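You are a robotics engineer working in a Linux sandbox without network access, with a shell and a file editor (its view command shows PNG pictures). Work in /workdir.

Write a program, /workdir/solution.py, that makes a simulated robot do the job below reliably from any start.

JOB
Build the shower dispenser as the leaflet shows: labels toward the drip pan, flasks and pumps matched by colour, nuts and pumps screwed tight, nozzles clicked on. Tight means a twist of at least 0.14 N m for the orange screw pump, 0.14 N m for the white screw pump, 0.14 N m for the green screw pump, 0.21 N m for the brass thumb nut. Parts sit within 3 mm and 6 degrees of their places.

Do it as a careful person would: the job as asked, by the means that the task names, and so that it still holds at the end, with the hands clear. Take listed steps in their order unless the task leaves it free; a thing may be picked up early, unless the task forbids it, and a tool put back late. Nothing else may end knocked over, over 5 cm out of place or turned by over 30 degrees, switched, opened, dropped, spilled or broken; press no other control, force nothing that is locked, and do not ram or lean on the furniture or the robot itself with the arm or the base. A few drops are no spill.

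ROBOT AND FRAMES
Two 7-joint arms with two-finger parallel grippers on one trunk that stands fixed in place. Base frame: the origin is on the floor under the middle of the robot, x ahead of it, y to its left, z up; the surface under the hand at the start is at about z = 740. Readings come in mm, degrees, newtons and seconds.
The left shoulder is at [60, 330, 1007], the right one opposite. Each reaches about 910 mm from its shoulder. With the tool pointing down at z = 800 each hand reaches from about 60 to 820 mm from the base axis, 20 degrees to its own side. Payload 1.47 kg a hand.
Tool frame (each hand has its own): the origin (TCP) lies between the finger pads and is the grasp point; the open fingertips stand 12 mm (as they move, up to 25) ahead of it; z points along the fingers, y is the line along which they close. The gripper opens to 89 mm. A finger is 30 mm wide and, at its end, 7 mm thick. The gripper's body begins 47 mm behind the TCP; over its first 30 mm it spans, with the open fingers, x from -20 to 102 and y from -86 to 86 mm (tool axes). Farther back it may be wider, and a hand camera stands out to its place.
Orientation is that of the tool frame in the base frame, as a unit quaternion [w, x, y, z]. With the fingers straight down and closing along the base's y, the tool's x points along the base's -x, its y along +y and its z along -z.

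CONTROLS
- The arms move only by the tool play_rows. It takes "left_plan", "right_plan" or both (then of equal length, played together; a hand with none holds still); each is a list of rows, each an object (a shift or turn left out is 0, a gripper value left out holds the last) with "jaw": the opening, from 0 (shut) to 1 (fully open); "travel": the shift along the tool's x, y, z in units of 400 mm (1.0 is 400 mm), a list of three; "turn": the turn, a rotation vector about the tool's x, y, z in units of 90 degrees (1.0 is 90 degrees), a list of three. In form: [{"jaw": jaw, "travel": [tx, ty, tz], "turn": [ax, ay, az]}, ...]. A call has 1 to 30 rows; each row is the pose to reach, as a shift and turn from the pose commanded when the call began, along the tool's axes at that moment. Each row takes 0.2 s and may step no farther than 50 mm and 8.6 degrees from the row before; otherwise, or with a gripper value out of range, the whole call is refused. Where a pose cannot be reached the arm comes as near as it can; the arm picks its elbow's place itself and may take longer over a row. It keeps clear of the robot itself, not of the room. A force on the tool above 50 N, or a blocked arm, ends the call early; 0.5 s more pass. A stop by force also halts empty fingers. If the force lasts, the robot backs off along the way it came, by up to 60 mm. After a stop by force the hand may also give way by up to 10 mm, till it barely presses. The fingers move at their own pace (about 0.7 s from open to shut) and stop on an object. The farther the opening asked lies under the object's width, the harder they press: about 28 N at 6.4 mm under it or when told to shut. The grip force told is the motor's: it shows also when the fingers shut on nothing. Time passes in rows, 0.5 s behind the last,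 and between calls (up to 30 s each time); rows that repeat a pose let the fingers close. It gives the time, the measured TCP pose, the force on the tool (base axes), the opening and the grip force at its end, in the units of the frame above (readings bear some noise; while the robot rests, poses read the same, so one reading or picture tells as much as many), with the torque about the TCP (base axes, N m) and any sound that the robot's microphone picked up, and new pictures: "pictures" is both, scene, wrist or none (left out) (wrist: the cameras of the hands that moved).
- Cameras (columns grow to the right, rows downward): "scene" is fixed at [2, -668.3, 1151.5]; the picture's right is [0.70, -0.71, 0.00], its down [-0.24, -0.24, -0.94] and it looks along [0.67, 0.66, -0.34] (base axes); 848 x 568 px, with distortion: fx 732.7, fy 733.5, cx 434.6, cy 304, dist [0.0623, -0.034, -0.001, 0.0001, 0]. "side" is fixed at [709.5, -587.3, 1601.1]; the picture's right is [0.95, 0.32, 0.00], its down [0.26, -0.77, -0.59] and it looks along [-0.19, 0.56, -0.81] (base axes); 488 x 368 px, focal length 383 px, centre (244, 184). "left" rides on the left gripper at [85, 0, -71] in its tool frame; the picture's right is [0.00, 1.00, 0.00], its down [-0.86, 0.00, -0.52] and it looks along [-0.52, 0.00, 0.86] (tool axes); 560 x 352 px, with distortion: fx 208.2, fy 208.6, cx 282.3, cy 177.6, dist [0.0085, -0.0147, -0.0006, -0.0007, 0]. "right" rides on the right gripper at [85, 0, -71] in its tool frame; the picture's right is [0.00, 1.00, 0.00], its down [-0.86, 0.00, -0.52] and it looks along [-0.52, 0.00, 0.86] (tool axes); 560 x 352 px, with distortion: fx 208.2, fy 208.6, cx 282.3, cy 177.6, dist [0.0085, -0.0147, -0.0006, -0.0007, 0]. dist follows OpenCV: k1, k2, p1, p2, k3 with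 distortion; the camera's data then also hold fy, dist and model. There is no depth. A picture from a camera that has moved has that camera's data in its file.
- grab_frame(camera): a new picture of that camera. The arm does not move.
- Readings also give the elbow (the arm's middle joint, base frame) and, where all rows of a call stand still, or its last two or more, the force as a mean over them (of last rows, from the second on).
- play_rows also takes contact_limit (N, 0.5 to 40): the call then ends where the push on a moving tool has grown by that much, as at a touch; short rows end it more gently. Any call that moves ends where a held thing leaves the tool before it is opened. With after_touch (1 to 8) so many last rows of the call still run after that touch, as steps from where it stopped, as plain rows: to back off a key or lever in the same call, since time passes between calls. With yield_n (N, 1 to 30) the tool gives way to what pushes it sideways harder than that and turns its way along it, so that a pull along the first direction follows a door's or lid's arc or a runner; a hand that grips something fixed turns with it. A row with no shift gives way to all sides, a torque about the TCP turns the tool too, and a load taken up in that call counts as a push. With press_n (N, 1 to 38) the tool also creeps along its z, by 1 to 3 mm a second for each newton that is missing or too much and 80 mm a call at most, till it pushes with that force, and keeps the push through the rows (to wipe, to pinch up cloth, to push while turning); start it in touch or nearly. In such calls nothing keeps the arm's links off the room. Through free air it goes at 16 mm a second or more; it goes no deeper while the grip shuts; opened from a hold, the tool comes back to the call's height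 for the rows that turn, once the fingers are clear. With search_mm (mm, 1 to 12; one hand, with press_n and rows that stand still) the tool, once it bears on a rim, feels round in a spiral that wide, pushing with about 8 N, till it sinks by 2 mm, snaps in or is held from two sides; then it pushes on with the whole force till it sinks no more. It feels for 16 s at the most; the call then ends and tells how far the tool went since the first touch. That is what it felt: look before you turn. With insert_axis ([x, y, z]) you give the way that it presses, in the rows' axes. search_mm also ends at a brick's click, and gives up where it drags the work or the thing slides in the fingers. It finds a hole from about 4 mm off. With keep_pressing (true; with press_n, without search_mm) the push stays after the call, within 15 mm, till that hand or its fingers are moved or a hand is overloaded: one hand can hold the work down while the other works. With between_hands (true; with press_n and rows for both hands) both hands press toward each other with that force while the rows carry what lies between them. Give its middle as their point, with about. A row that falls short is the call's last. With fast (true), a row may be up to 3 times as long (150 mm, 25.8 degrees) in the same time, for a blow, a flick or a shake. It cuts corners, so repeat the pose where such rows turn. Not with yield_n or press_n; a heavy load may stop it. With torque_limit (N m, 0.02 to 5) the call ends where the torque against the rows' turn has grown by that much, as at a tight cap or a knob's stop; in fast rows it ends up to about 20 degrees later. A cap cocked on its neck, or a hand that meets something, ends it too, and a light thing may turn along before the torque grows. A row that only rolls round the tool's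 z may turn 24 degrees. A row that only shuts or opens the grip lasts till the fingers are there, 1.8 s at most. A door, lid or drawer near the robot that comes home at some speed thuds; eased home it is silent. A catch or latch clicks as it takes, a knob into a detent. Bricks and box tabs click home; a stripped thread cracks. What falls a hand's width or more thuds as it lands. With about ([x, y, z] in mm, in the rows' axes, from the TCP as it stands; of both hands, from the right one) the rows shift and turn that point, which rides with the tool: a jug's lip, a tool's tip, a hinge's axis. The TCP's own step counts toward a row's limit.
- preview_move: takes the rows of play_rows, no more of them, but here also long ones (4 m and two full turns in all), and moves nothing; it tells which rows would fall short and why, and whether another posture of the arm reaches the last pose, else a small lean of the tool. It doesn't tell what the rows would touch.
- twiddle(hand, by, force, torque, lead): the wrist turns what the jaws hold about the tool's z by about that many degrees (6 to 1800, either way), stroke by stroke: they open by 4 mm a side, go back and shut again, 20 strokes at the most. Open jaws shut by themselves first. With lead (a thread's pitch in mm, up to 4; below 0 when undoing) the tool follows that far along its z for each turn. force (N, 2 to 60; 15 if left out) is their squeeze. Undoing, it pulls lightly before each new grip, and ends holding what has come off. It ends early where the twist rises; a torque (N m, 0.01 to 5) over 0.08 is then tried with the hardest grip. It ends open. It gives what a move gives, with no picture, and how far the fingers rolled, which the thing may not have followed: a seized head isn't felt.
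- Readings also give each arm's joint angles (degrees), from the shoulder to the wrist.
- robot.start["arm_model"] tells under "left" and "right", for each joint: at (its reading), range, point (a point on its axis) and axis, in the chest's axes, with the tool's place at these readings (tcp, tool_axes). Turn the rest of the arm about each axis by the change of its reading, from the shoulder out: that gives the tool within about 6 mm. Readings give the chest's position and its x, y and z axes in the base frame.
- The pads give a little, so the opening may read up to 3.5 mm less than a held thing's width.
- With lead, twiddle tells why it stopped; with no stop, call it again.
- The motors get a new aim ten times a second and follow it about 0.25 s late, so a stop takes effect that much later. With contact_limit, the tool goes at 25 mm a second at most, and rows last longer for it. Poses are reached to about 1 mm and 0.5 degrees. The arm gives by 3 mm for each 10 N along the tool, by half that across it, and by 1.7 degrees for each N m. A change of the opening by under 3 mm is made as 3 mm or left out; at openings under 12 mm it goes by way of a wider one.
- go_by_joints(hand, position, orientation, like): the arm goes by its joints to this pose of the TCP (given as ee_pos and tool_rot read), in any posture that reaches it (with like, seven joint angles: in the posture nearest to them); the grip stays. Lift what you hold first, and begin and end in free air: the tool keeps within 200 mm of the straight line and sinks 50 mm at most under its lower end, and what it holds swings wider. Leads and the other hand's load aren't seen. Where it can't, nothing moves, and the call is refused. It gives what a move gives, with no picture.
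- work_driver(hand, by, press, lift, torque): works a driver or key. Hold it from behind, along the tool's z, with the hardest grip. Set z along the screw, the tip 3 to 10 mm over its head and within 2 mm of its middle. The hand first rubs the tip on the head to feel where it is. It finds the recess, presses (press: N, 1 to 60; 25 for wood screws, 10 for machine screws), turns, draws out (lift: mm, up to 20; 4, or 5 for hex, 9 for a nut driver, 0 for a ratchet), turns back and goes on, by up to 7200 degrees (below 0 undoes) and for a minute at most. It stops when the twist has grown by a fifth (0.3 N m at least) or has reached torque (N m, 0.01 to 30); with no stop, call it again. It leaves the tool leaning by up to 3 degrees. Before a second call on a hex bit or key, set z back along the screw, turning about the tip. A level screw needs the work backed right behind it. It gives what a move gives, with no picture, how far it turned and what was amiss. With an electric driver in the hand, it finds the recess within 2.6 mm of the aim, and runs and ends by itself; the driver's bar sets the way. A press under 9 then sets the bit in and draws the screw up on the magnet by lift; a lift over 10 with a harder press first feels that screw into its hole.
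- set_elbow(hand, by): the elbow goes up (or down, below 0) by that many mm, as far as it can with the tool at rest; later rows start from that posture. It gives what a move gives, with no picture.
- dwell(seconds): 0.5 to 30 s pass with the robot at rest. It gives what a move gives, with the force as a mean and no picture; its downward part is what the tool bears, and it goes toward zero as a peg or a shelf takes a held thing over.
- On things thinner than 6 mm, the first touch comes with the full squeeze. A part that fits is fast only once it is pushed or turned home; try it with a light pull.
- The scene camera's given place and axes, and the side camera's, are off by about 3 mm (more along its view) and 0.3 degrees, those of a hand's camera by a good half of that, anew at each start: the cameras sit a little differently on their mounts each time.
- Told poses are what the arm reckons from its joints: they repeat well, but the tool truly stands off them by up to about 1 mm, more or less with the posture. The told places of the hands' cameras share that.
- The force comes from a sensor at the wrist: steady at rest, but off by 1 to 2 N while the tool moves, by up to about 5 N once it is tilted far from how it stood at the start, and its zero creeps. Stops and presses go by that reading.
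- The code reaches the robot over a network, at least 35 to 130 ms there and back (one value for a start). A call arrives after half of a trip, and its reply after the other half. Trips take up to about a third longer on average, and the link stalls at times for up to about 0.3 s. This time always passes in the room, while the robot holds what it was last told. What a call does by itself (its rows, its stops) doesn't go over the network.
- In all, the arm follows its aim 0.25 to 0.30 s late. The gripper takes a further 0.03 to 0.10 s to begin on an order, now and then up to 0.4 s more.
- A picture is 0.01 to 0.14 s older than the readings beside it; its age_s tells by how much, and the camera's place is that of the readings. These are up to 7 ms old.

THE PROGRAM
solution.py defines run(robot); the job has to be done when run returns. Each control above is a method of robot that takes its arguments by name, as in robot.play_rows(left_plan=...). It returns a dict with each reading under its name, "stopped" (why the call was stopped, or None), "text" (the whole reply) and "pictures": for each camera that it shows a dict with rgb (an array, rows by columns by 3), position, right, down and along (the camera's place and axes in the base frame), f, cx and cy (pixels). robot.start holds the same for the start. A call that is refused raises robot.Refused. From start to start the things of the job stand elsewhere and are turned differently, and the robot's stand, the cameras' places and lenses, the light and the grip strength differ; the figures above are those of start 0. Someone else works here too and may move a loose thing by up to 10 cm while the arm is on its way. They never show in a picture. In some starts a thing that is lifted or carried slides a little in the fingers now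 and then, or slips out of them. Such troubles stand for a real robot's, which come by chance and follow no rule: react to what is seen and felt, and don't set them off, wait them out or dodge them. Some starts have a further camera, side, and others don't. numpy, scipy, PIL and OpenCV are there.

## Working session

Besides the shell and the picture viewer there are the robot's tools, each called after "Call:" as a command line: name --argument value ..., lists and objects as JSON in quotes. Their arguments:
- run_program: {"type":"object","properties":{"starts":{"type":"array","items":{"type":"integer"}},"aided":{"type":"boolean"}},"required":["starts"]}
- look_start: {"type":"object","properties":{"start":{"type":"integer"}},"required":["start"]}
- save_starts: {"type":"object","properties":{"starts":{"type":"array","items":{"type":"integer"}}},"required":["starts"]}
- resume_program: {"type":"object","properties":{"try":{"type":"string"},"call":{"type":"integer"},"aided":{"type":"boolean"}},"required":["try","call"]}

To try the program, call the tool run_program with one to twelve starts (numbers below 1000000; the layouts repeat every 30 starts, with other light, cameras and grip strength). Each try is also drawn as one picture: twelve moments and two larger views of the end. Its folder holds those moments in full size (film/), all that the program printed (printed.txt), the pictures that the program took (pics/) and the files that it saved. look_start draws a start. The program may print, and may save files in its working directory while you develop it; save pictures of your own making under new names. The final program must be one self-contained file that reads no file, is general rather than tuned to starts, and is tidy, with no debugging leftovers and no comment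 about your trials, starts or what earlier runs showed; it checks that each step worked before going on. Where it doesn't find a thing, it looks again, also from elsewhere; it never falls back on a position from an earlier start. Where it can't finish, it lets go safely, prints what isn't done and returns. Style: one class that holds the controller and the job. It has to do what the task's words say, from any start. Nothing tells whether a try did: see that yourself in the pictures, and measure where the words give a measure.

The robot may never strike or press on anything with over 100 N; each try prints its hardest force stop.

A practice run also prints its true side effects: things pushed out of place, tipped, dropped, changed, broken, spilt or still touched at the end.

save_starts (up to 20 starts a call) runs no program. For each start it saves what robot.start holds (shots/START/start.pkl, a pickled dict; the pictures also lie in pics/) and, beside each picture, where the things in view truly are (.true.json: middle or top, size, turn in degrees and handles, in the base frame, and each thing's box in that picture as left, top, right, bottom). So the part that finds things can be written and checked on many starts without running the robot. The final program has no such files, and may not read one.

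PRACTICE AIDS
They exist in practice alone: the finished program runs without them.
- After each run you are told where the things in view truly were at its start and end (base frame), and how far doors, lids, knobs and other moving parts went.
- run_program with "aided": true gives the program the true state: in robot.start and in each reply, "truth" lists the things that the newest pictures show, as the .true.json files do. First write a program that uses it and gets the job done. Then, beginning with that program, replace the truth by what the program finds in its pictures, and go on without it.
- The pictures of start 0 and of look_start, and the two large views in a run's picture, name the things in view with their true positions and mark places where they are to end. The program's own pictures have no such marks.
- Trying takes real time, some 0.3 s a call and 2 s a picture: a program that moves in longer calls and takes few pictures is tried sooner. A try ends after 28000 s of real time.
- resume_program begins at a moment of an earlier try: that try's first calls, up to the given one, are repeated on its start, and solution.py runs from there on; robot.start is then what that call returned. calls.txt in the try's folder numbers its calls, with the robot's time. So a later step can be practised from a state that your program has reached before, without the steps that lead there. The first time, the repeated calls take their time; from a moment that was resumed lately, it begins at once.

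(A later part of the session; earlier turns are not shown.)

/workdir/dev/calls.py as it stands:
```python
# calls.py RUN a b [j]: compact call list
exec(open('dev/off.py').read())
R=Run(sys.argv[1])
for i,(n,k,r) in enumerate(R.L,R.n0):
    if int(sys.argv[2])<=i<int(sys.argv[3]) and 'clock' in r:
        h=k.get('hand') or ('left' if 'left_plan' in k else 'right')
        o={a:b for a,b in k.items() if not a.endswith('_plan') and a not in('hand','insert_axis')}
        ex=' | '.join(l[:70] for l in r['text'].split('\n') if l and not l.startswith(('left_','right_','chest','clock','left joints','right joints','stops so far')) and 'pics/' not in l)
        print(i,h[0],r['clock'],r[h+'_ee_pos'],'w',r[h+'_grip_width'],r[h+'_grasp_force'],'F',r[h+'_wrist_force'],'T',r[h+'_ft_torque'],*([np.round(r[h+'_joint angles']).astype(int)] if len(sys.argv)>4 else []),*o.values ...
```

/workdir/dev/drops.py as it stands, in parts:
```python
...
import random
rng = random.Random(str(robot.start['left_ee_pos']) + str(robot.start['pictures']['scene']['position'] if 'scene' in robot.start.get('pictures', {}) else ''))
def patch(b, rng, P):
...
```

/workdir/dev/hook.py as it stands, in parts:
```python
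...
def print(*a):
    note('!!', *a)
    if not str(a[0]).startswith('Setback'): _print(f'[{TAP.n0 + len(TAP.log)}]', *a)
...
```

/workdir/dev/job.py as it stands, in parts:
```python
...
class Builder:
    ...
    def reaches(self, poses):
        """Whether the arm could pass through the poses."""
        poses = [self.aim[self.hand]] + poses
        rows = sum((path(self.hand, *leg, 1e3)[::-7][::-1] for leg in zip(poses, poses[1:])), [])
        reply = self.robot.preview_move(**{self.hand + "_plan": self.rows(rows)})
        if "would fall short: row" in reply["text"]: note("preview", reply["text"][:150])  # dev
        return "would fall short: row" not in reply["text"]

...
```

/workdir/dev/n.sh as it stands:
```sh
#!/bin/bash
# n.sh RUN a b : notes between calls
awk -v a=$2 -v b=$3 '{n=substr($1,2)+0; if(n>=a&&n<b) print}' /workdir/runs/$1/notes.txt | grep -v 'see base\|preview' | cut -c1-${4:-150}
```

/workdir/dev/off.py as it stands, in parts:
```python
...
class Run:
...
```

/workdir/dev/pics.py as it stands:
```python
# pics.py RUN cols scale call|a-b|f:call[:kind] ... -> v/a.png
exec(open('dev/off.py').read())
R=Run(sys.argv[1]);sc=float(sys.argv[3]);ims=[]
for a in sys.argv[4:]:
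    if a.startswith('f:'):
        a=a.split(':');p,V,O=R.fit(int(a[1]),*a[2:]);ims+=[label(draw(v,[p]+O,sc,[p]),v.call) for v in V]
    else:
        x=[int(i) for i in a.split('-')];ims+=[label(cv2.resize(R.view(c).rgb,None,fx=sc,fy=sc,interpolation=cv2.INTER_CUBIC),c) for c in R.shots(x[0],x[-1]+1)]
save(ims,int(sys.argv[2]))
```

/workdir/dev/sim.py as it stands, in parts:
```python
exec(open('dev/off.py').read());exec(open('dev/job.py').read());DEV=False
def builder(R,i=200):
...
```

```bash
cd /workdir && bash dev/n.sh 031_start50 452 526 230 | cut -c1-230 | awk 'NR<8 || NR%6==0' | head -30; python3 dev/calls.py 031_start50 448 453 j | cut -c1-220; bash dev/n.sh 031_start50 326 368 150 | grep plan
```

```text
[452]   judge (466.0 276.2 740.8|-0.0 -0.0 -172.1) tilt 0 q0.89 e217 s1.00
[452]   judge (466.0 276.2 740.8|-0.0 -0.0 -157.5) tilt 0 q0.89 e221 s1.00
[452]   judge (466.0 276.2 740.8|0.0 0.0 -67.1) tilt 0 q0.89 e222 s0.98
[452]   judge (466.0 276.2 846.8|-32.7 177.0 0.0) tilt 180 q0.89 e219 s0.99
[452]   judge (466.0 276.2 846.8|-176.5 -35.4 -0.1) tilt 180 q0.89 e219 s0.98
[452]   judge (466.1 276.2 740.8|0.0 -0.0 -69.8) tilt 0 q0.89 e222 s0.98
[452]   judge (466.0 276.2 846.8|-94.1 153.4 -0.0) tilt 180 q0.89 e219 s0.99
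[473] plan ('left', 0, 105) 2.7
[484]  slide [-0.1  0.2  0.1] 0.83 0.82
[519]  convey [30]
448 l 951.7 [500.9, 270.1, 863.0] w 88.8 0.0 F [-1.0, -0.3, 0.2] T [0.03, -0.14, -0.01] [  41   39  -51   96 -146  -62  150] 8 
449 l 952.7 [500.9, 270.2, 863.1] w 88.8 0.0 F [-1.0, -0.3, 0.3] T [0.03, -0.14, 0.0] [  41   39  -51   96 -147  -62  150] wrist 
450 l 953.9 [501.1, 270.1, 863.3] w 88.8 0.0 F [-1.1, -0.3, 0.2] T [0.03, -0.16, -0.01] [  28   33  -29   94 -162  -58  163] 200 left hand out of reach, approached as far as the arm can: row 1
[327] plan ('left', 0, 330) 3.2
[358] plan ('left', 8, 45) 4.8
```

```bash
cd /workdir && bash dev/n.sh 031_start51 361 470 260 | grep -v 'judge\|spot' | head -40; python3 dev/calls.py 031_start51 446 456 j | cut -c1-260
```

```text
[361] found the orange flask (552.9 160.1 761.8|-88.9 -54.0 -89.0) 90 [577.12 206.81 761.91] 0.69
[361]  see flask 4 (-0.0 -0.0 0.0|-0.0 -0.0 -0.0) q0.69 s0.93
[361]  see flask 4 (0.6 -1.1 0.0|0.0 0.0 0.5) q0.02 s0.11
[382]  see flask 4 (-3.7 2.9 0.0|0.0 0.0 13.5) q0.10 s0.24
[382]  see sleeve 4 (0.4 0.4 0.0|0.0 0.0 0.0) q0.76 s1.00
[382]  see sleeve 4 (0.2 1.5 0.0|0.0 0.0 0.0) q0.14 s0.47
[403]  see sleeve 4 (2.1 -1.5 0.0|0.0 0.0 0.0) q0.08 s0.52
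[403]  see yoke 4 (-0.7 -0.4 0.0|0.0 0.0 -0.4) q0.87 s0.99
[403]  see flask 4 (0.7 -2.5 0.0|0.0 0.0 -2.2) q0.07 s0.29
[424]  see flask 4 (0.2 -2.7 0.0|0.0 0.0 -3.1) q0.04 s0.38
[454] short (721.7 225.2 862.6|175.4 40.5 0.0) (722.6 225.4 879.7|-175.3 -40.3 0.2) [20.3, 47.5, -19.3, 64.0, 14.9, 70.9, 27.9] stopped in row 2 (left hand): the force on the tool changed by as much as was asked; the commanded pose now lies on the row's line, 
[454] !! Setback: the left hand did not get where it should.
446 l 1102.3 [710.7, 219.7, 923.0] w 88.4 0.0 F [1.0, -0.2, 0.0] T [0.02, 0.14, 0.0] [   3   42   11   65   -8   74 -141] 
447 l 1105.4 [747.8, 301.0, 923.6] w 88.4 0.1 F [1.1, -0.6, 0.0] T [0.06, 0.15, 0.01] [  4  52  -4  48   3  81 -63] 
448 l 1108.5 [748.2, 301.0, 862.9] w 88.4 0.2 F [0.6, -0.2, -0.3] T [0.01, 0.09, 0.01] [  4  52  -4  56   3  72 -63] 8 
449 l 1109.6 [748.2, 300.9, 862.9] w 88.4 0.1 F [0.6, -0.1, -0.3] T [0.01, 0.08, 0.0] [  4  52  -4  56   3  72 -63] wrist 
451 l 1110.8 [747.2, 301.3, 923.4] w 88.4 0.0 F [0.6, -0.2, -0.7] T [0.01, 0.08, 0.01] [  4  51  -4  48   3  81 -63] 
452 l 1113.6 [722.1, 225.0, 923.4] w 88.4 0.1 F [0.9, 0.0, -0.8] T [-0.01, 0.12, 0.01] [ 20  46 -20  59  15  77  28] 
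453 l 1116.7 [722.6, 225.4, 879.7] w 88.9 1.0 F [0.3, -0.4, 1.2] T [0.05, 0.16, 0.02] [ 20  48 -19  64  15  71  28] 8 stopped in row 2 (left hand): the force on the tool changed by as much
455 l 1117.8 [721.8, 225.5, 922.5] w 88.4 0.1 F [1.0, -0.3, -0.8] T [0.01, 0.14, 0.01] [ 20  46 -19  60  14  77  28] 
```

```bash
cd /workdir && bash dev/n.sh 031_start50 350 530 230 | grep -v 'judge\|spot' | head -20; python3 - <<'EOF'
exec(open('dev/off.py').read())
R=Run('031_start50')
for c in list(range(452,460))+list(range(476,492)):
    n,k,r=R.L[c]
    if n=='preview_move': print(c,r['text'][:330].replace('\n',' '),len(list(k.values())[0]))
    else: print(c,n,r['left_ee_pos'],np.round(r['left_joint angles']))
EOF
```

```text
[357]  see sleeve 3 (-0.1 -0.2 1.4|-0.0 -0.2 0.0) q0.97 s0.84
[357] == step 6 sleeve black t=765.4 cpu=155
[358] plan ('left', 8, 45) 4.8
[360]  see sleeve 1 (0.2 0.8 0.0|0.0 0.0 0.0) q0.94 s1.00
[362]  see sleeve 1 (-0.1 -0.1 0.0|0.0 0.0 0.0) q0.93 s0.99
[364]  grip 22.6 (-0.0 -0.3 0.0|-0.1 0.0 -0.1)
[366]  convey [ 58 133 158 159 159 159 159]
[368] DROP the sleeve (568.2 -53.8 899.4|0.1 -0.3 34.3)
[368] !! Setback: test drop of sleeve.
[400] found the sleeve (451.8 197.1 752.4|78.4 32.4 36.7) 83 [488.91 159.84 758.82] 0.85
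[400]  see sleeve 4 (-0.0 0.0 -0.0|0.0 0.0 0.0) q0.84 s1.00
[400]  see yoke 4 (0.1 -1.0 0.0|0.0 0.0 -0.1) q0.67 s0.99
[400] holds 403
[401] plan ('left', np.float64(2.0), np.float64(-2.0), np.float64(-2.0), np.float64(32.0), np.float64(11.0), np.float64(51.0)) 9.0
[401] lay (465.0 275.0 846.0|-155.8 90.1 -0.0) 180 tilts 60 37
[405]  see sleeve 1 (-0.4 0.1 -1.0|0.0 0.0 0.0) q0.92 s0.84
[407]  see sleeve 1 (0.2 -0.0 0.0|-0.0 -0.1 -0.0) q0.94 s0.94
[409]  grip 21.8 (-0.4 0.4 0.2|0.2 -0.1 0.1)
[411]  convey [ 6  6  6 12 21 28 32 33 33]
[414]  slide [ 0.3  0.4 -0. ] 0.32 0.31
452 left hand would fall short: row 6, 7, 8 (row 6: joint 6 at its end (1 is at the shoulder); short by 197.0 mm and 17.0 degrees; another posture of the arm reaches the last pose) 8
453 left hand would fall short: row 6, 7, 8 (row 6: joint 5, 6 at its end (1 is at the shoulder); short by 200.0 mm and 24.0 degrees; another posture of the arm reaches the last pose) 8
454 left hand would fall short: row 5, 6, 7 (row 5: joint 6 at its end (1 is at the shoulder); short by 188.0 mm and 9.0 degrees; another posture of the arm reaches the last pose) 7
455 left hand would fall short: row 7, 8, 9 (row 7: joint 5, 6 at its end (1 is at the shoulder); short by 211.0 mm and 33.0 degrees; another posture of the arm reaches the last pose) 9
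456 left hand would fall short: row 5, 6, 7 (row 5: joint 6 at its end (1 is at the shoulder); short by 183.0 mm and 3.0 degrees; another posture of the arm reaches the last pose) 7
457 left hand would fall short: row 6, 7, 8 (row 6: joint 6 at its end (1 is at the shoulder); short by 184.0 mm and 16.0 degrees; another posture of the arm reaches the last pose) 8
458 left hand would fall short: row 5, 6, 7 (row 5: joint 6 at its end (1 is at the shoulder); short by 177.0 mm and 4.0 degrees; another posture of the arm reaches the last pose) 7
459 left hand would fall short: row 6, 7, 8 (row 6: joint 5, 6 at its end (1 is at the shoulder); short by 199.0 mm and 24.0 degrees; another posture of the arm reaches the last pose) 8
476 play_rows [466.2, 277.0, 885.7] [  24.   23.  -22.  102. -170.  -56.   36.]
477 play_rows [466.4, 277.0, 886.0] [  24.   23.  -22.  102. -170.  -56.   36.]
478 play_rows [466.0, 276.3, 837.0] [  28.   28.  -28.  106. -163.  -50.   30.]
479 play_rows [466.2, 276.4, 837.1] [  28.   28.  -28.  105. -163.  -51.   30.]
480 play_rows [466.2, 276.4, 837.1] [  28.   28.  -28.  105. -163.  -51.   30.]
481 play_rows [466.5, 276.2, 862.7] [  29.   26.  -30.  104. -164.  -54.   31.]
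482 play_rows [464.9, 250.1, 867.1] [  34.   26.  -31.  103. -163.  -55.   41.]
483 play_rows [464.6, 250.2, 866.8] [  34.   26.  -31.  103. -163.  -55.   41.]
484 play_rows [464.7, 250.2, 866.7] [  34.   26.  -31.  103. -163.  -55.   41.]
485 play_rows [464.7, 250.0, 861.0] [  34.   27.  -31.  103. -163.  -54.   41.]
486 play_rows [465.1, 250.0, 837.3] [  33.   29.  -30.  104. -161.  -51.   40.]
487 play_rows [465.1, 250.0, 837.3] [  33.   29.  -30.  104. -161.  -51.   40.]
488 play_rows [464.8, 250.3, 882.8] [  35.   26.  -32.  102. -164.  -57.   42.]
489 left hand would fall short: row 4, 5, 6 (row 4: joint 6 at its end (1 is at the shoulder); short by 201.0 mm and 22.0 degrees; another posture of the arm reaches the last pose) 6
490 left hand would fall short: row 5, 6, 7 (row 5: joint 6 at its end (1 is at the shoulder); short by 207.0 mm and 31.0 degrees; another posture of the arm reaches the last pose) 7
491 left hand would fall short: row 4, 5, 6 (row 4: joint 6 at its end (1 is at the shoulder); short by 193.0 mm and 14.0 degrees; another posture of the arm reaches the last pose) 6
```

```bash
cd /workdir && python3 dev/pics.py 031_start51 3 1.1 300-306 340-352 440-450
```

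```text
(no output)
```

View /workdir/v/a.png

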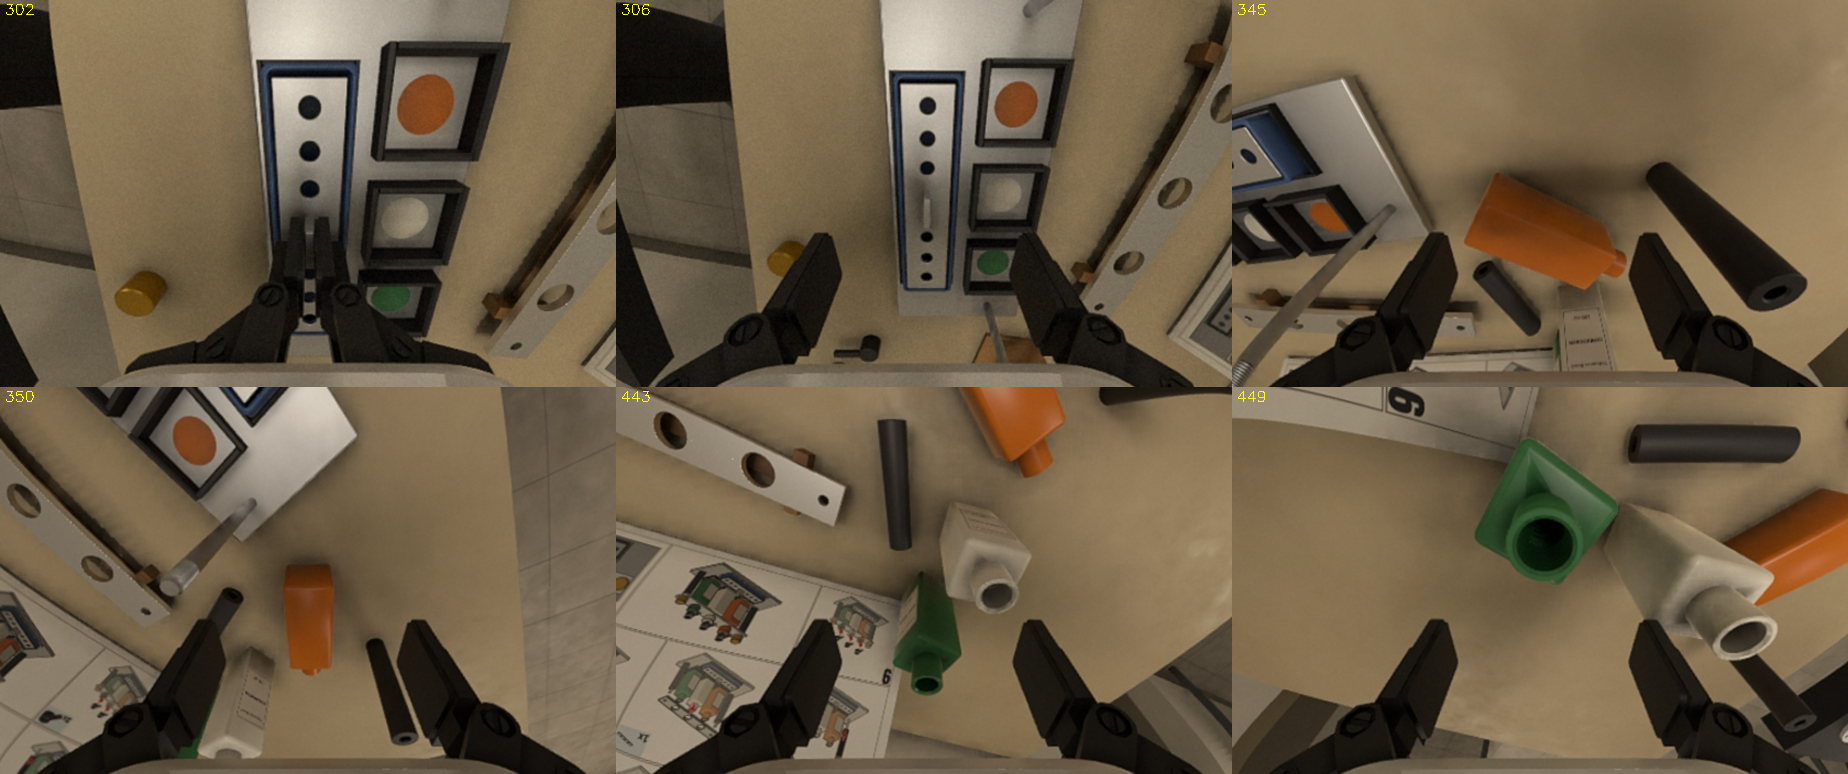

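```bash
cd /workdir && python3 - <<'EOF'
exec(open('dev/off.py').read())
for s in(51,52,54,50):
    R=Run(f'031_start{s}');print(s)
    for h in('left','right'):
        J=np.array([r[h+'_joint angles'] for n,k,r in R.L if n!='preview_move']);P=np.array([r[h+'_ee_pos'] for n,k,r in R.L if n!='preview_move'])
        m=(abs(P[:,2]-1100)<3)&(abs(abs(P[:,1])-400)<3)
        print(' ',h,'min',J.min(0).round(),'max',J.max(0).round());print('    park',np.unique((J[m]/5).round()*5,axis=0)[:4].tolist())
print(R.L[0][2].keys())
EOF
bash dev/n.sh 031_start52 663 690 330 | grep -v 'judge\|spot' | head -20; python3 dev/calls.py 031_start52 664 680 j | cut -c1-260
```

```text
51
  left min [ -62.  -62. -120.   40.  -87.   14. -167.] max [107.  67.  58. 157. 102. 108. 116.]
    park [[-25.0, -25.0, 10.0, 120.0, 5.0, 85.0, -155.0], [-15.0, -25.0, 0.0, 120.0, 0.0, 85.0, -155.0], [-15.0, -25.0, 0.0, 120.0, 0.0, 85.0, -150.0], [-15.0, -25.0, 5.0, 120.0, 0.0, 85.0, -155.0]]
  right min [ -40.  -53. -119.   41.  -62.   24. -176.] max [109.  56.  45. 148. 125. 102. 121.]
    park [[-20.0, -25.0, 5.0, 120.0, 0.0, 85.0, -155.0], [-20.0, -25.0, 5.0, 120.0, 5.0, 85.0, -155.0], [-10.0, -25.0, -5.0, 120.0, -0.0, 85.0, -150.0], [0.0, -25.0, -10.0, 120.0, -5.0, 85.0, -150.0]]
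52
  left min [ -85.  -29.  -47.   19.  -60.   29. -167.] max [ 71.  68.  64. 154.  51.  88. 116.]
    park [[-40.0, -25.0, 20.0, 120.0, 10.0, 85.0, -160.0], [-35.0, -25.0, 15.0, 120.0, 5.0, 85.0, -160.0], [-35.0, -25.0, 15.0, 120.0, 10.0, 85.0, -160.0], [-35.0, -25.0, 20.0, 120.0, 10.0, 85.0, -160.0]]
  right min [ -58.  -43.  -64.   40.  -41.    5. -167.] max [ 57.  68.  63. 142.  25.  95. 115.]
    park [[-40.0, -25.0, 20.0, 120.0, 10.0, 85.0, -160.0], [-25.0, -25.0, 10.0, 120.0, 5.0, 85.0, -155.0], [-10.0, -25.0, -0.0, 120.0, -0.0, 85.0, -150.0], [-5.0, -25.0, -5.0, 120.0, -0.0, 85.0, -150.0]]
54
  left min [ -26.  -42.  -76.   54.  -43.   29. -166.] max [ 75.  46.  37. 154.  20. 105. 116.]
    park [[-25.0, -25.0, 10.0, 120.0, 5.0, 85.0, -155.0], [-20.0, -25.0, 10.0, 120.0, 5.0, 85.0, -155.0], [10.0, -25.0, -20.0, 120.0, -10.0, 85.0, -145.0]]
  right min [ -22.  -51.  -47.   40. -132.   20. -166.] max [ 68.  61.  61. 147.  37. 101. 111.]
    park [[-20.0, -25.0, 5.0, 120.0, 5.0, 85.0, -155.0], [20.0, -30.0, -25.0, 120.0, -10.0, 85.0, -140.0], [25.0, -30.0, -25.0, 120.0, -10.0, 85.0, -140.0], [35.0, -30.0, -35.0, 120.0, -15.0, 90.0, -135.0]]
50
  left min [ -50.  -32. -112.   45. -176.  -91. -166.] max [119.  62.  48. 163.  69.  86. 176.]
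    park [[10.0, -25.0, -15.0, 120.0, -10.0, 85.0, -145.0]]
  right min [  14.  -49.  -47.   81.  -34.   67. -165.] max [ 66.  28.  -2. 124.  12. 100.  25.]
    park [[15.0, -25.0, -20.0, 120.0, -10.0, 85.0, -145.0], [15.0, -25.0, -20.0, 120.0, -10.0, 85.0, -140.0], [65.0, -50.0, -45.0, 115.0, -35.0, 100.0, -115.0]]
dict_keys(['stopped', 'text', 'clock', 'left_ee_pos', 'left_tool_rot', 'left_wrist_force', 'left_ft_torque', 'left_grip_width', 'left_grasp_force', 'left_joint angles', 'left_elbow', 'right_ee_pos', 'right_tool_rot', 'right_wrist_force', 'right_ft_torque', 'right_grip_width', 'right_grasp_force', 'right_joint angles', 'right_elbow', "right joints allow a turn about the tool's z of", 'chest position', 'chest axes', 'pictures'])
[663] found the orange pump (744.8 -35.5 754.8|-43.2 84.4 -41.5) 92 [753.76 -35.52 754.52] 0.65
[663]  see pump 4 (-0.1 0.1 0.0|-0.0 -0.0 -0.0) q0.61 s0.65
[663] holds 130
[663] holds 130
[664] plan ('left', np.float64(1.0), np.float64(-1.0), np.float64(-4.0), np.float64(50.0), np.float64(-2.0), np.float64(52.0)) 26.7
[664] lay (549.0 300.0 756.1|-104.8 -37.2 104.6) 90 tilts 25 22
[668]  see pump 1 (0.1 0.1 -2.0|-0.1 -0.2 -0.0) q0.65 s0.69
[669] short (730.4 -18.4 819.2|-5.0 158.6 -20.6) (731.1 -18.0 828.1|-5.0 158.9 -20.7) [8.4, 54.3, 27.0, 73.1, -28.8, 34.1, -135.1] stopped in row 3 (left hand): the force on the tool changed by as much as was asked; the commanded pose now lies on the row's line, as far along as the tool got
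[669] !! Setback: the left hand did not get where it should.
[669] holds 128
[669] holds 128
[676] plan ('left', np.float64(3.0), np.float64(0.0), np.float64(-3.0), np.float64(50.0), np.float64(-2.0), np.float64(52.0)) 28.6
[676] lay (502.8 354.5 756.1|-86.6 -78.1 113.9) 90 tilts 40 42
[678] short (714.1 -35.7 935.2|-169.0 -0.7 -61.5) (723.9 -21.7 934.5|-82.0 151.8 -13.0) [25.9, 64.3, 9.8, 26.3, -10.4, 78.7, -92.8] left hand out of reach, approached as far as the arm can: row 10 (row 10: the arm is stretched; short by 2.0 mm and 6.0 degrees)
[679] !! Setback: the left hand did not get where it should.
[679] holds 128
[679] holds 128
[687] plan ('right', np.float64(2.0), np.float64(0.0), np.float64(-3.0), np.float64(49.0), np.float64(-2.0), np.float64(51.0)) 29.2
[687] lay (465.0 341.0 756.1|-86.8 28.1 28.1) 90 tilts 30 32
664 l 1755.7 [629.4, -61.1, 936.1] w 88.3 0.0 F [0.2, -0.5, -0.8] T [0.04, 0.01, 0.03] [  24   55   27   42  -22   86 -126] 
665 l 1757.3 [732.0, -18.4, 935.9] w 88.3 0.1 F [-0.1, -0.8, -0.4] T [0.06, -0.05, 0.07] [   7   47   31   68  -25   46 -139] 
666 l 1758.2 [732.1, -17.9, 932.9] w 88.3 0.0 F [0.3, -0.7, -0.7] T [0.04, -0.02, 0.06] [   7   47   31   68  -25   46 -138] 8 
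667 l 1759.2 [732.1, -18.0, 932.8] w 88.3 0.1 F [0.3, -0.6, -0.6] T [0.03, -0.02, 0.06] [   7   47   31   68  -25   46 -138] wrist 
668 l 1764.6 [731.1, -18.0, 828.1] w 39.0 0.0 F [0.7, -1.1, 0.5] T [0.08, 0.15, 0.09] [   8   54   27   73  -29   34 -135] 8 stopped in row 3 (left hand): the force on the tool changed by as much
676 l 1777.6 [729.7, -18.2, 934.5] w 39.0 0.2 F [0.4, -0.7, -0.6] T [0.04, -0.01, 0.05] [   7   47   31   69  -25   46 -138] 
677 l 1780.2 [723.9, -21.7, 934.5] w 88.3 0.0 F [0.2, -0.6, -0.5] T [0.05, -0.01, 0.04] [ 26  64  10  26 -10  79 -93] left hand out of reach, approached as far as the arm can: row 10 (row 
678 l 1781.2 [720.9, -22.0, 933.4] w 88.3 0.0 F [0.2, -0.2, -0.1] T [-0.01, -0.01, 0.05] [ 26  68  10  19  -9  83 -88] left hand out of reach, approached as far as the arm can: row 2 (row 2
```

```bash
cd /workdir && bash dev/n.sh 031_start52 1005 1020 200 | grep -v 'judge\|spot'; bash dev/n.sh 031_start52 1100 1135 200 | grep -v 'judge\|spot'; echo 51; bash dev/n.sh 031_start51 735 767 200 | grep -v 'judge\|spot'; grep -n "50 N\|above 50\|force on the tool" runs/031_start51/calls.txt | head -3; python3 dev/calls.py 031_start51 0 2030 | grep -i stopped | grep -v "changed by as much\|twist at\|turned as far" | cut -c1-220; echo 54; bash dev/n.sh 031_start54 728 776 200 | grep -v 'judge\|spot'
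```

```text
[1006] plan ('right', 0, 180) 5.2
[1009]  see nozzle 1 (-0.4 -0.1 0.0|0.0 0.0 0.1) q0.89 s0.99
[1011]  see nozzle 1 (0.3 -0.5 0.0|0.0 0.0 0.1) q0.80 s0.93
[1013]  grip 22.7 (0.1 -0.1 -0.4|0.0 0.1 0.1)
[1015]  convey [ 61  61  61 127 163 180]
[1018] !! Setback: the nozzle has shifted in the fingers.
[1019]  convey [190 190 190 190 190 190 190]
[1103]  see nozzle 3 (-0.1 1.5 1.4|-0.3 0.8 1.0) q0.59 s0.99
[1107]  see pan 2 (0.9 0.3 0.8|-0.0 0.1 0.4) q0.81 s0.19
[1107] REVIEW pan
[1113]  see pan 3 (0.8 0.1 0.8|0.3 -0.1 0.6) q0.82 s0.18
[1132]  see pan 4 (-1.2 0.2 1.6|0.1 -1.2 0.1) q0.67 s0.39
[1132]  see grid 2 (-0.3 0.4 1.6|-0.7 -0.4 0.1) q0.97 s1.00
[1132]  see nozzle 2 (0.1 0.6 1.9|-0.1 0.5 0.9) q0.77 s1.00
[1132]  see nozzle 2 (0.2 1.3 0.9|-0.1 1.1 -0.8) q0.77 s0.99
[1132]  see nozzle 2 (0.6 1.2 0.6|-0.1 0.7 0.9) q0.66 s1.00
51
[737]  slide [-0.1  0.1  0.1] 0.77 0.77
[737]  lower [-0.3 -0.3 -0.  -0.1 -0.1 -0.1] [1.0, -0.1, 1.8]
[746]  see flask 3 (-0.3 -0.7 0.2|0.1 0.4 0.4) q0.64 s0.93
[746]  label 1.5
[766]  see flask 4 (-0.2 -0.3 -0.1|0.2 0.3 -0.2) q0.64 s0.94
[766]  label 1.5
[766] !! Setback: the green flask does not sit in its place.
173 r 478.9 [442.1, 199.8, 768.5] w 42.0 28.4 F [0.1, 0.0, -0.1] T [0.0, 0.03, 0.01] 4 stopped in row 3 (right hand): the force on the tool changed by as muc
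228 r 633.1 [528.1, -40.9, 785.6] w 42.0 28.2 F [0.5, -0.3, 0.0] T [0.04, 0.07, -0.03] 3.5 stopped in row 10 (right hand): the force on the tool changed by as mu
1035 l 2340.5 [594.0, -66.3, 889.2] w 0.0 21.7 F [1.3, -0.6, 0.1] T [0.1, 0.21, 0.01] 10 stopped in row 16 (left hand): the force on the tool changed by as muc
1040 l 2348.6 [580.9, 1.0, 889.2] w 0.0 21.5 F [1.4, -0.7, -0.1] T [0.1, 0.18, 0.01] 10 stopped in row 15 (left hand): the force on the tool changed by as muc
1354 r 3190.6 [608.8, -149.0, 906.6] w 27.5 28.0 F [0.9, 0.0, -0.4] T [-0.04, 0.07, 0.06] 8 stopped in row 9 (right hand): the force on the tool changed by as muc
1359 r 3197.8 [611.8, -151.0, 899.7] w 27.5 27.7 F [1.8, 0.4, 0.3] T [-0.12, 0.18, 0.04] 7 stopped in row 1 (right hand): the force on the tool changed by as muc
1450 r 3523.7 [576.4, 32.2, 906.0] w 31.7 27.5 F [0.7, 0.2, 0.2] T [0.0, 0.06, 0.06] 8 stopped in row 10 (right hand): the force on the tool changed by as mu
1455 r 3531.1 [575.1, 35.5, 900.0] w 31.7 27.8 F [1.2, -0.1, 0.1] T [-0.08, 0.08, 0.05] 7 stopped in row 1 (right hand): the force on the tool changed by as muc
1544 r 3791.2 [573.5, -24.3, 910.3] w 31.7 27.7 F [1.1, -0.5, 0.3] T [-0.04, 0.07, 0.04] 8 stopped in row 9 (right hand): the force on the tool changed by as muc
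1549 r 3798.5 [572.9, -27.3, 904.2] w 31.7 27.8 F [0.8, -0.2, 0.6] T [-0.01, 0.05, 0.03] 7 stopped in row 1 (right hand): the force on the tool changed by as muc
1586 r 3921.8 [601.2, -94.6, 905.9] w 31.9 28.0 F [0.7, -0.2, 0.5] T [-0.09, 0.07, 0.04] 8 stopped in row 10 (right hand): the force on the tool changed by as mu
1591 r 3929.0 [601.8, -97.5, 899.6] w 31.9 28.1 F [1.3, -0.3, 0.1] T [-0.08, 0.13, 0.04] 7 stopped in row 1 (right hand): the force on the tool changed by as muc
1682 r 4195.2 [453.1, 214.6, 774.9] w 53.7 27.9 F [0.9, 0.2, 0.0] T [-0.04, 0.03, 0.03] 4 stopped in row 3 (right hand): the force on the tool changed by as muc
1801 l 4463.1 [576.0, 31.9, 934.6] w 0.0 20.2 F [1.1, 0.5, 2.9] T [0.02, 0.29, 0.0] 30 heard: snap | stopped in row 20 (left hand): the force on the tool changed by as muc
1883 r 4654.0 [587.9, -27.3, 928.3] w 22.9 27.8 F [1.0, -0.2, -0.5] T [-0.03, 0.12, 0.04] 8 stopped in row 9 (right hand): the force on the tool changed by as muc
1887 r 4660.5 [588.2, -31.4, 925.8] w 22.9 27.8 F [1.2, -0.1, 0.2] T [-0.05, 0.11, 0.05] 8 stopped in row 10 (right hand): the force on the tool changed by as mu
1896 r 4676.4 [590.1, -30.5, 934.9] w 0.0 21.3 F [0.9, -0.2, -0.4] T [-0.03, 0.09, 0.05] 30 heard: snap | stopped in row 17 (right hand): the force on the tool passed its limit
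1998 r 4904.4 [599.5, -94.3, 931.3] w 22.9 27.7 F [1.2, -0.1, 0.2] T [-0.05, 0.13, 0.06] 8 stopped in row 9 (right hand): the force on the tool changed by as muc
2011 r 4929.1 [605.1, -96.8, 934.5] w 0.0 20.9 F [1.3, 0.0, 1.4] T [-0.07, 0.08, 0.07] 30 heard: snap | stopped in row 18 (right hand): the force on the tool changed by as mu
54
[728] found the white pump (675.3 -357.9 832.3|-33.5 10.2 -129.4) 28 [ 679.48 -357.45  840.26] 0.7
[728]  see pump 4 (-0.1 0.1 0.0|0.0 0.0 0.0) q0.68 s0.81
[728]  see pump 4 (-0.0 -0.0 -0.0|-0.0 0.0 -0.1) q0.70 s0.83
[728]  see nozzle 4 (-0.1 0.2 0.0|0.0 0.0 0.0) q0.95 s1.00
[728]  see nozzle 4 (-0.4 0.2 0.0|0.0 0.0 0.1) q0.96 s0.97
[728] holds 366
[729] plan ('right', np.float64(-0.0), np.float64(-1.0), np.float64(-4.0), np.float64(46.0), np.float64(-24.0), np.float64(57.0)) 10.0
[737]  see pump 1 (0.0 -0.2 -0.1|0.2 -0.2 0.5) q0.90 s0.95
[739]  see pump 1 (-0.1 0.3 0.1|0.1 -0.1 0.4) q0.83 s0.93
[741]  grip 31.9 (0.5 0.1 0.3|0.2 -0.1 -0.3)
[743]  convey [ 92  96  98 144 158 158]
[745]  slide [1.1 2.1 0.5] 0.34 0.31
[746]  basecheck 0.66
[748]  slide [2.3 5.1 0. ] 0.21 0.03
[748]  lower [ 0.5 -0.4 26.   0.   0.3  0. ] [0.7, -0.2, -0.4]
[752]  slide [2.3 5.2 0.2] 0.21 -0.01
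[752]  lower [-0.1 -0.4 15.2 -0.2 -0.3 -0.2] [3.7, -2.1, 0.7]
[756]  slide [ 2.2  5.  -0.6] 0.18 -0.00
[756]  lower [ 0.6 -0.7 15.9  0.2 -0.2  0.2] [2.2, -1.0, 0.7]
[760]  slide [2.4 5.1 0.4] 0.15 -0.02
[760]  lower [-0.6  0.3 13.9  0.1 -0.   0. ] [1.0, -1.7, 1.3]
[764]  slide [ 7.1 15.8 -0.2] 0.19 -0.03
[764]  lower [ 0.  -0.3 14.4 -0.3  0.2 -0.1] [1.0, -0.1, 0.8]
[768]  slide [ 5.6 12.1  0.5] 0.21 0.01
[768]  lower [ 1.  -0.   6.  -0.3 -0.5  0.1] [0.2, -0.1, -0.1]
[771] plan ('right', 0, 105) 3.5
[773]  see pump 1 (-2.8 -2.5 -0.0|0.0 -0.0 -0.0) q0.25 s0.51
[775]  see pump 1 (-0.8 0.9 -0.0|0.0 -0.0 -0.0) q0.22 s0.39
[775] !! Setback: the white pump is not where it was.
```

```bash
cd /workdir && python3 dev/pics.py 031_start54 3 1.1 741-776 && cp v/a.png v/b.png && python3 dev/pics.py 031_start52 3 1.1 1011-1018 1100-1107 && python3 dev/calls.py 031_start54 744 771 | cut -c1-130;  python3 dev/calls.py 031_start51 1893 1897 | cut -c1-500; bash dev/n.sh 031_start51 1893 1899 200
```

```text
744 r 1953.1 [589.3, -50.4, 1000.7] w 31.9 28.1 F [0.3, -0.3, -0.6] T [0.05, 0.06, 0.0] wrist 
745 r 1954.1 [589.3, -50.4, 1000.7] w 31.9 28.4 F [0.3, -0.3, -0.6] T [0.05, 0.06, -0.01] 
746 r 1958.6 [592.4, -52.5, 926.8] w 31.9 27.9 F [0.5, -0.3, -0.4] T [0.05, 0.1, 0.0] 10 stopped in row 3 (right hand): the force 
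747 r 1959.6 [591.4, -52.8, 927.3] w 31.9 28.3 F [0.7, -0.2, -0.4] T [0.04, 0.12, -0.01] wrist 
748 r 1960.9 [592.5, -52.8, 918.5] w 31.9 27.9 F [1.9, -1.0, 1.4] T [0.04, -0.01, 0.01] 
749 r 1961.8 [590.7, -51.7, 917.5] w 31.9 28.0 F [4.3, -2.6, 2.6] T [-0.02, -0.1, 0.0] 10 
750 r 1964.0 [589.2, -50.1, 916.6] w 31.9 28.1 F [2.2, -1.6, 1.1] T [0.04, 0.02, 0.01] 8 stopped in row 8 (right hand): the force 
751 r 1964.9 [588.9, -49.8, 916.7] w 31.9 28.2 F [3.7, -2.1, 0.7] T [-0.02, -0.07, -0.01] wrist 
752 r 1966.0 [588.8, -49.7, 916.9] w 31.9 28.0 F [3.3, -2.2, 0.9] T [-0.02, -0.05, -0.01] 
753 r 1967.0 [587.3, -50.4, 917.1] w 31.9 27.9 F [3.5, -0.8, 1.3] T [0.01, -0.06, 0.0] 10 
754 r 1969.0 [587.2, -50.8, 916.8] w 31.9 28.1 F [1.3, -0.5, 0.8] T [0.03, 0.04, -0.01] 8 stopped in row 7 (right hand): the force
755 r 1969.9 [586.8, -51.7, 917.4] w 31.9 28.3 F [2.2, -1.0, 0.7] T [0.03, 0.01, 0.0] wrist 
756 r 1970.9 [586.8, -51.7, 917.4] w 31.9 27.8 F [1.2, -0.9, 2.0] T [0.0, 0.04, -0.02] 
757 r 1971.8 [589.4, -50.3, 917.0] w 31.9 27.9 F [0.6, -2.6, 2.6] T [-0.03, 0.03, -0.02] 10 
758 r 1974.1 [590.8, -48.3, 915.4] w 31.9 27.9 F [1.3, -1.2, 2.0] T [-0.01, 0.01, -0.01] 8 stopped in row 9 (right hand): the forc
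759 r 1975.1 [590.7, -48.2, 915.4] w 31.9 28.1 F [1.0, -1.7, 1.3] T [-0.02, -0.01, -0.01] wrist 
760 r 1976.1 [590.6, -48.1, 915.5] w 31.9 27.7 F [1.1, -2.4, 0.7] T [-0.05, 0.02, -0.02] 
761 r 1977.0 [588.1, -47.6, 917.7] w 31.9 27.9 F [3.7, -0.7, 0.2] T [0.06, -0.1, 0.04] 10 
762 r 1979.4 [586.7, -48.2, 916.0] w 31.9 28.3 F [0.9, 0.0, 0.4] T [0.03, 0.06, 0.0] 8 stopped in row 9 (right hand): the force on
763 r 1980.4 [587.2, -49.0, 915.9] w 31.9 28.0 F [1.0, -0.1, 0.8] T [0.04, 0.05, 0.01] wrist 
764 r 1981.5 [587.2, -49.0, 915.8] w 31.9 27.3 F [1.0, 0.0, 0.8] T [0.04, 0.06, 0.0] 
765 r 1982.4 [589.9, -52.3, 915.8] w 31.9 27.6 F [0.2, 0.0, 0.4] T [0.03, 0.08, 0.0] 10 
766 r 1984.8 [590.2, -52.0, 915.1] w 31.9 28.3 F [0.3, -0.1, -0.1] T [0.05, 0.08, 0.0] 8 stopped in row 9 (right hand): the force 
767 r 1985.7 [590.2, -51.9, 915.1] w 31.9 28.0 F [0.2, -0.1, -0.1] T [0.05, 0.08, 0.0] wrist 
768 r 1987.3 [590.2, -51.9, 915.1] w 40.0 0.2 F [0.3, -0.1, -0.4] T [0.02, 0.06, -0.01] 
769 r 1988.3 [590.6, -51.9, 960.0] w 40.0 0.2 F [0.4, -0.3, -0.5] T [0.05, 0.07, 0.0] 
1893 r 4669.1 [588.1, -31.9, 968.9] w 31.2 0.1 F [0.9, 0.1, -0.9] T [-0.09, 0.1, 0.05] 
1894 r 4670.9 [588.2, -32.3, 962.2] w 0.0 21.2 F [0.8, -0.4, -0.2] T [-0.01, 0.09, 0.05] 
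1895 r 4672.4 [588.1, -32.2, 941.7] w 0.0 21.2 F [0.6, -0.2, -0.4] T [-0.04, 0.06, 0.05] 5 
1896 r 4676.4 [590.1, -30.5, 934.9] w 0.0 21.3 F [0.9, -0.2, -0.4] T [-0.03, 0.09, 0.05] 30 heard: snap | stopped in row 17 (right hand): the force on the tool passed its limit
[1897] heard snap [590.1 -30.5 934.9]
[1897]  press 30 2.7 True [0.9, -0.2, -0.4] True
```

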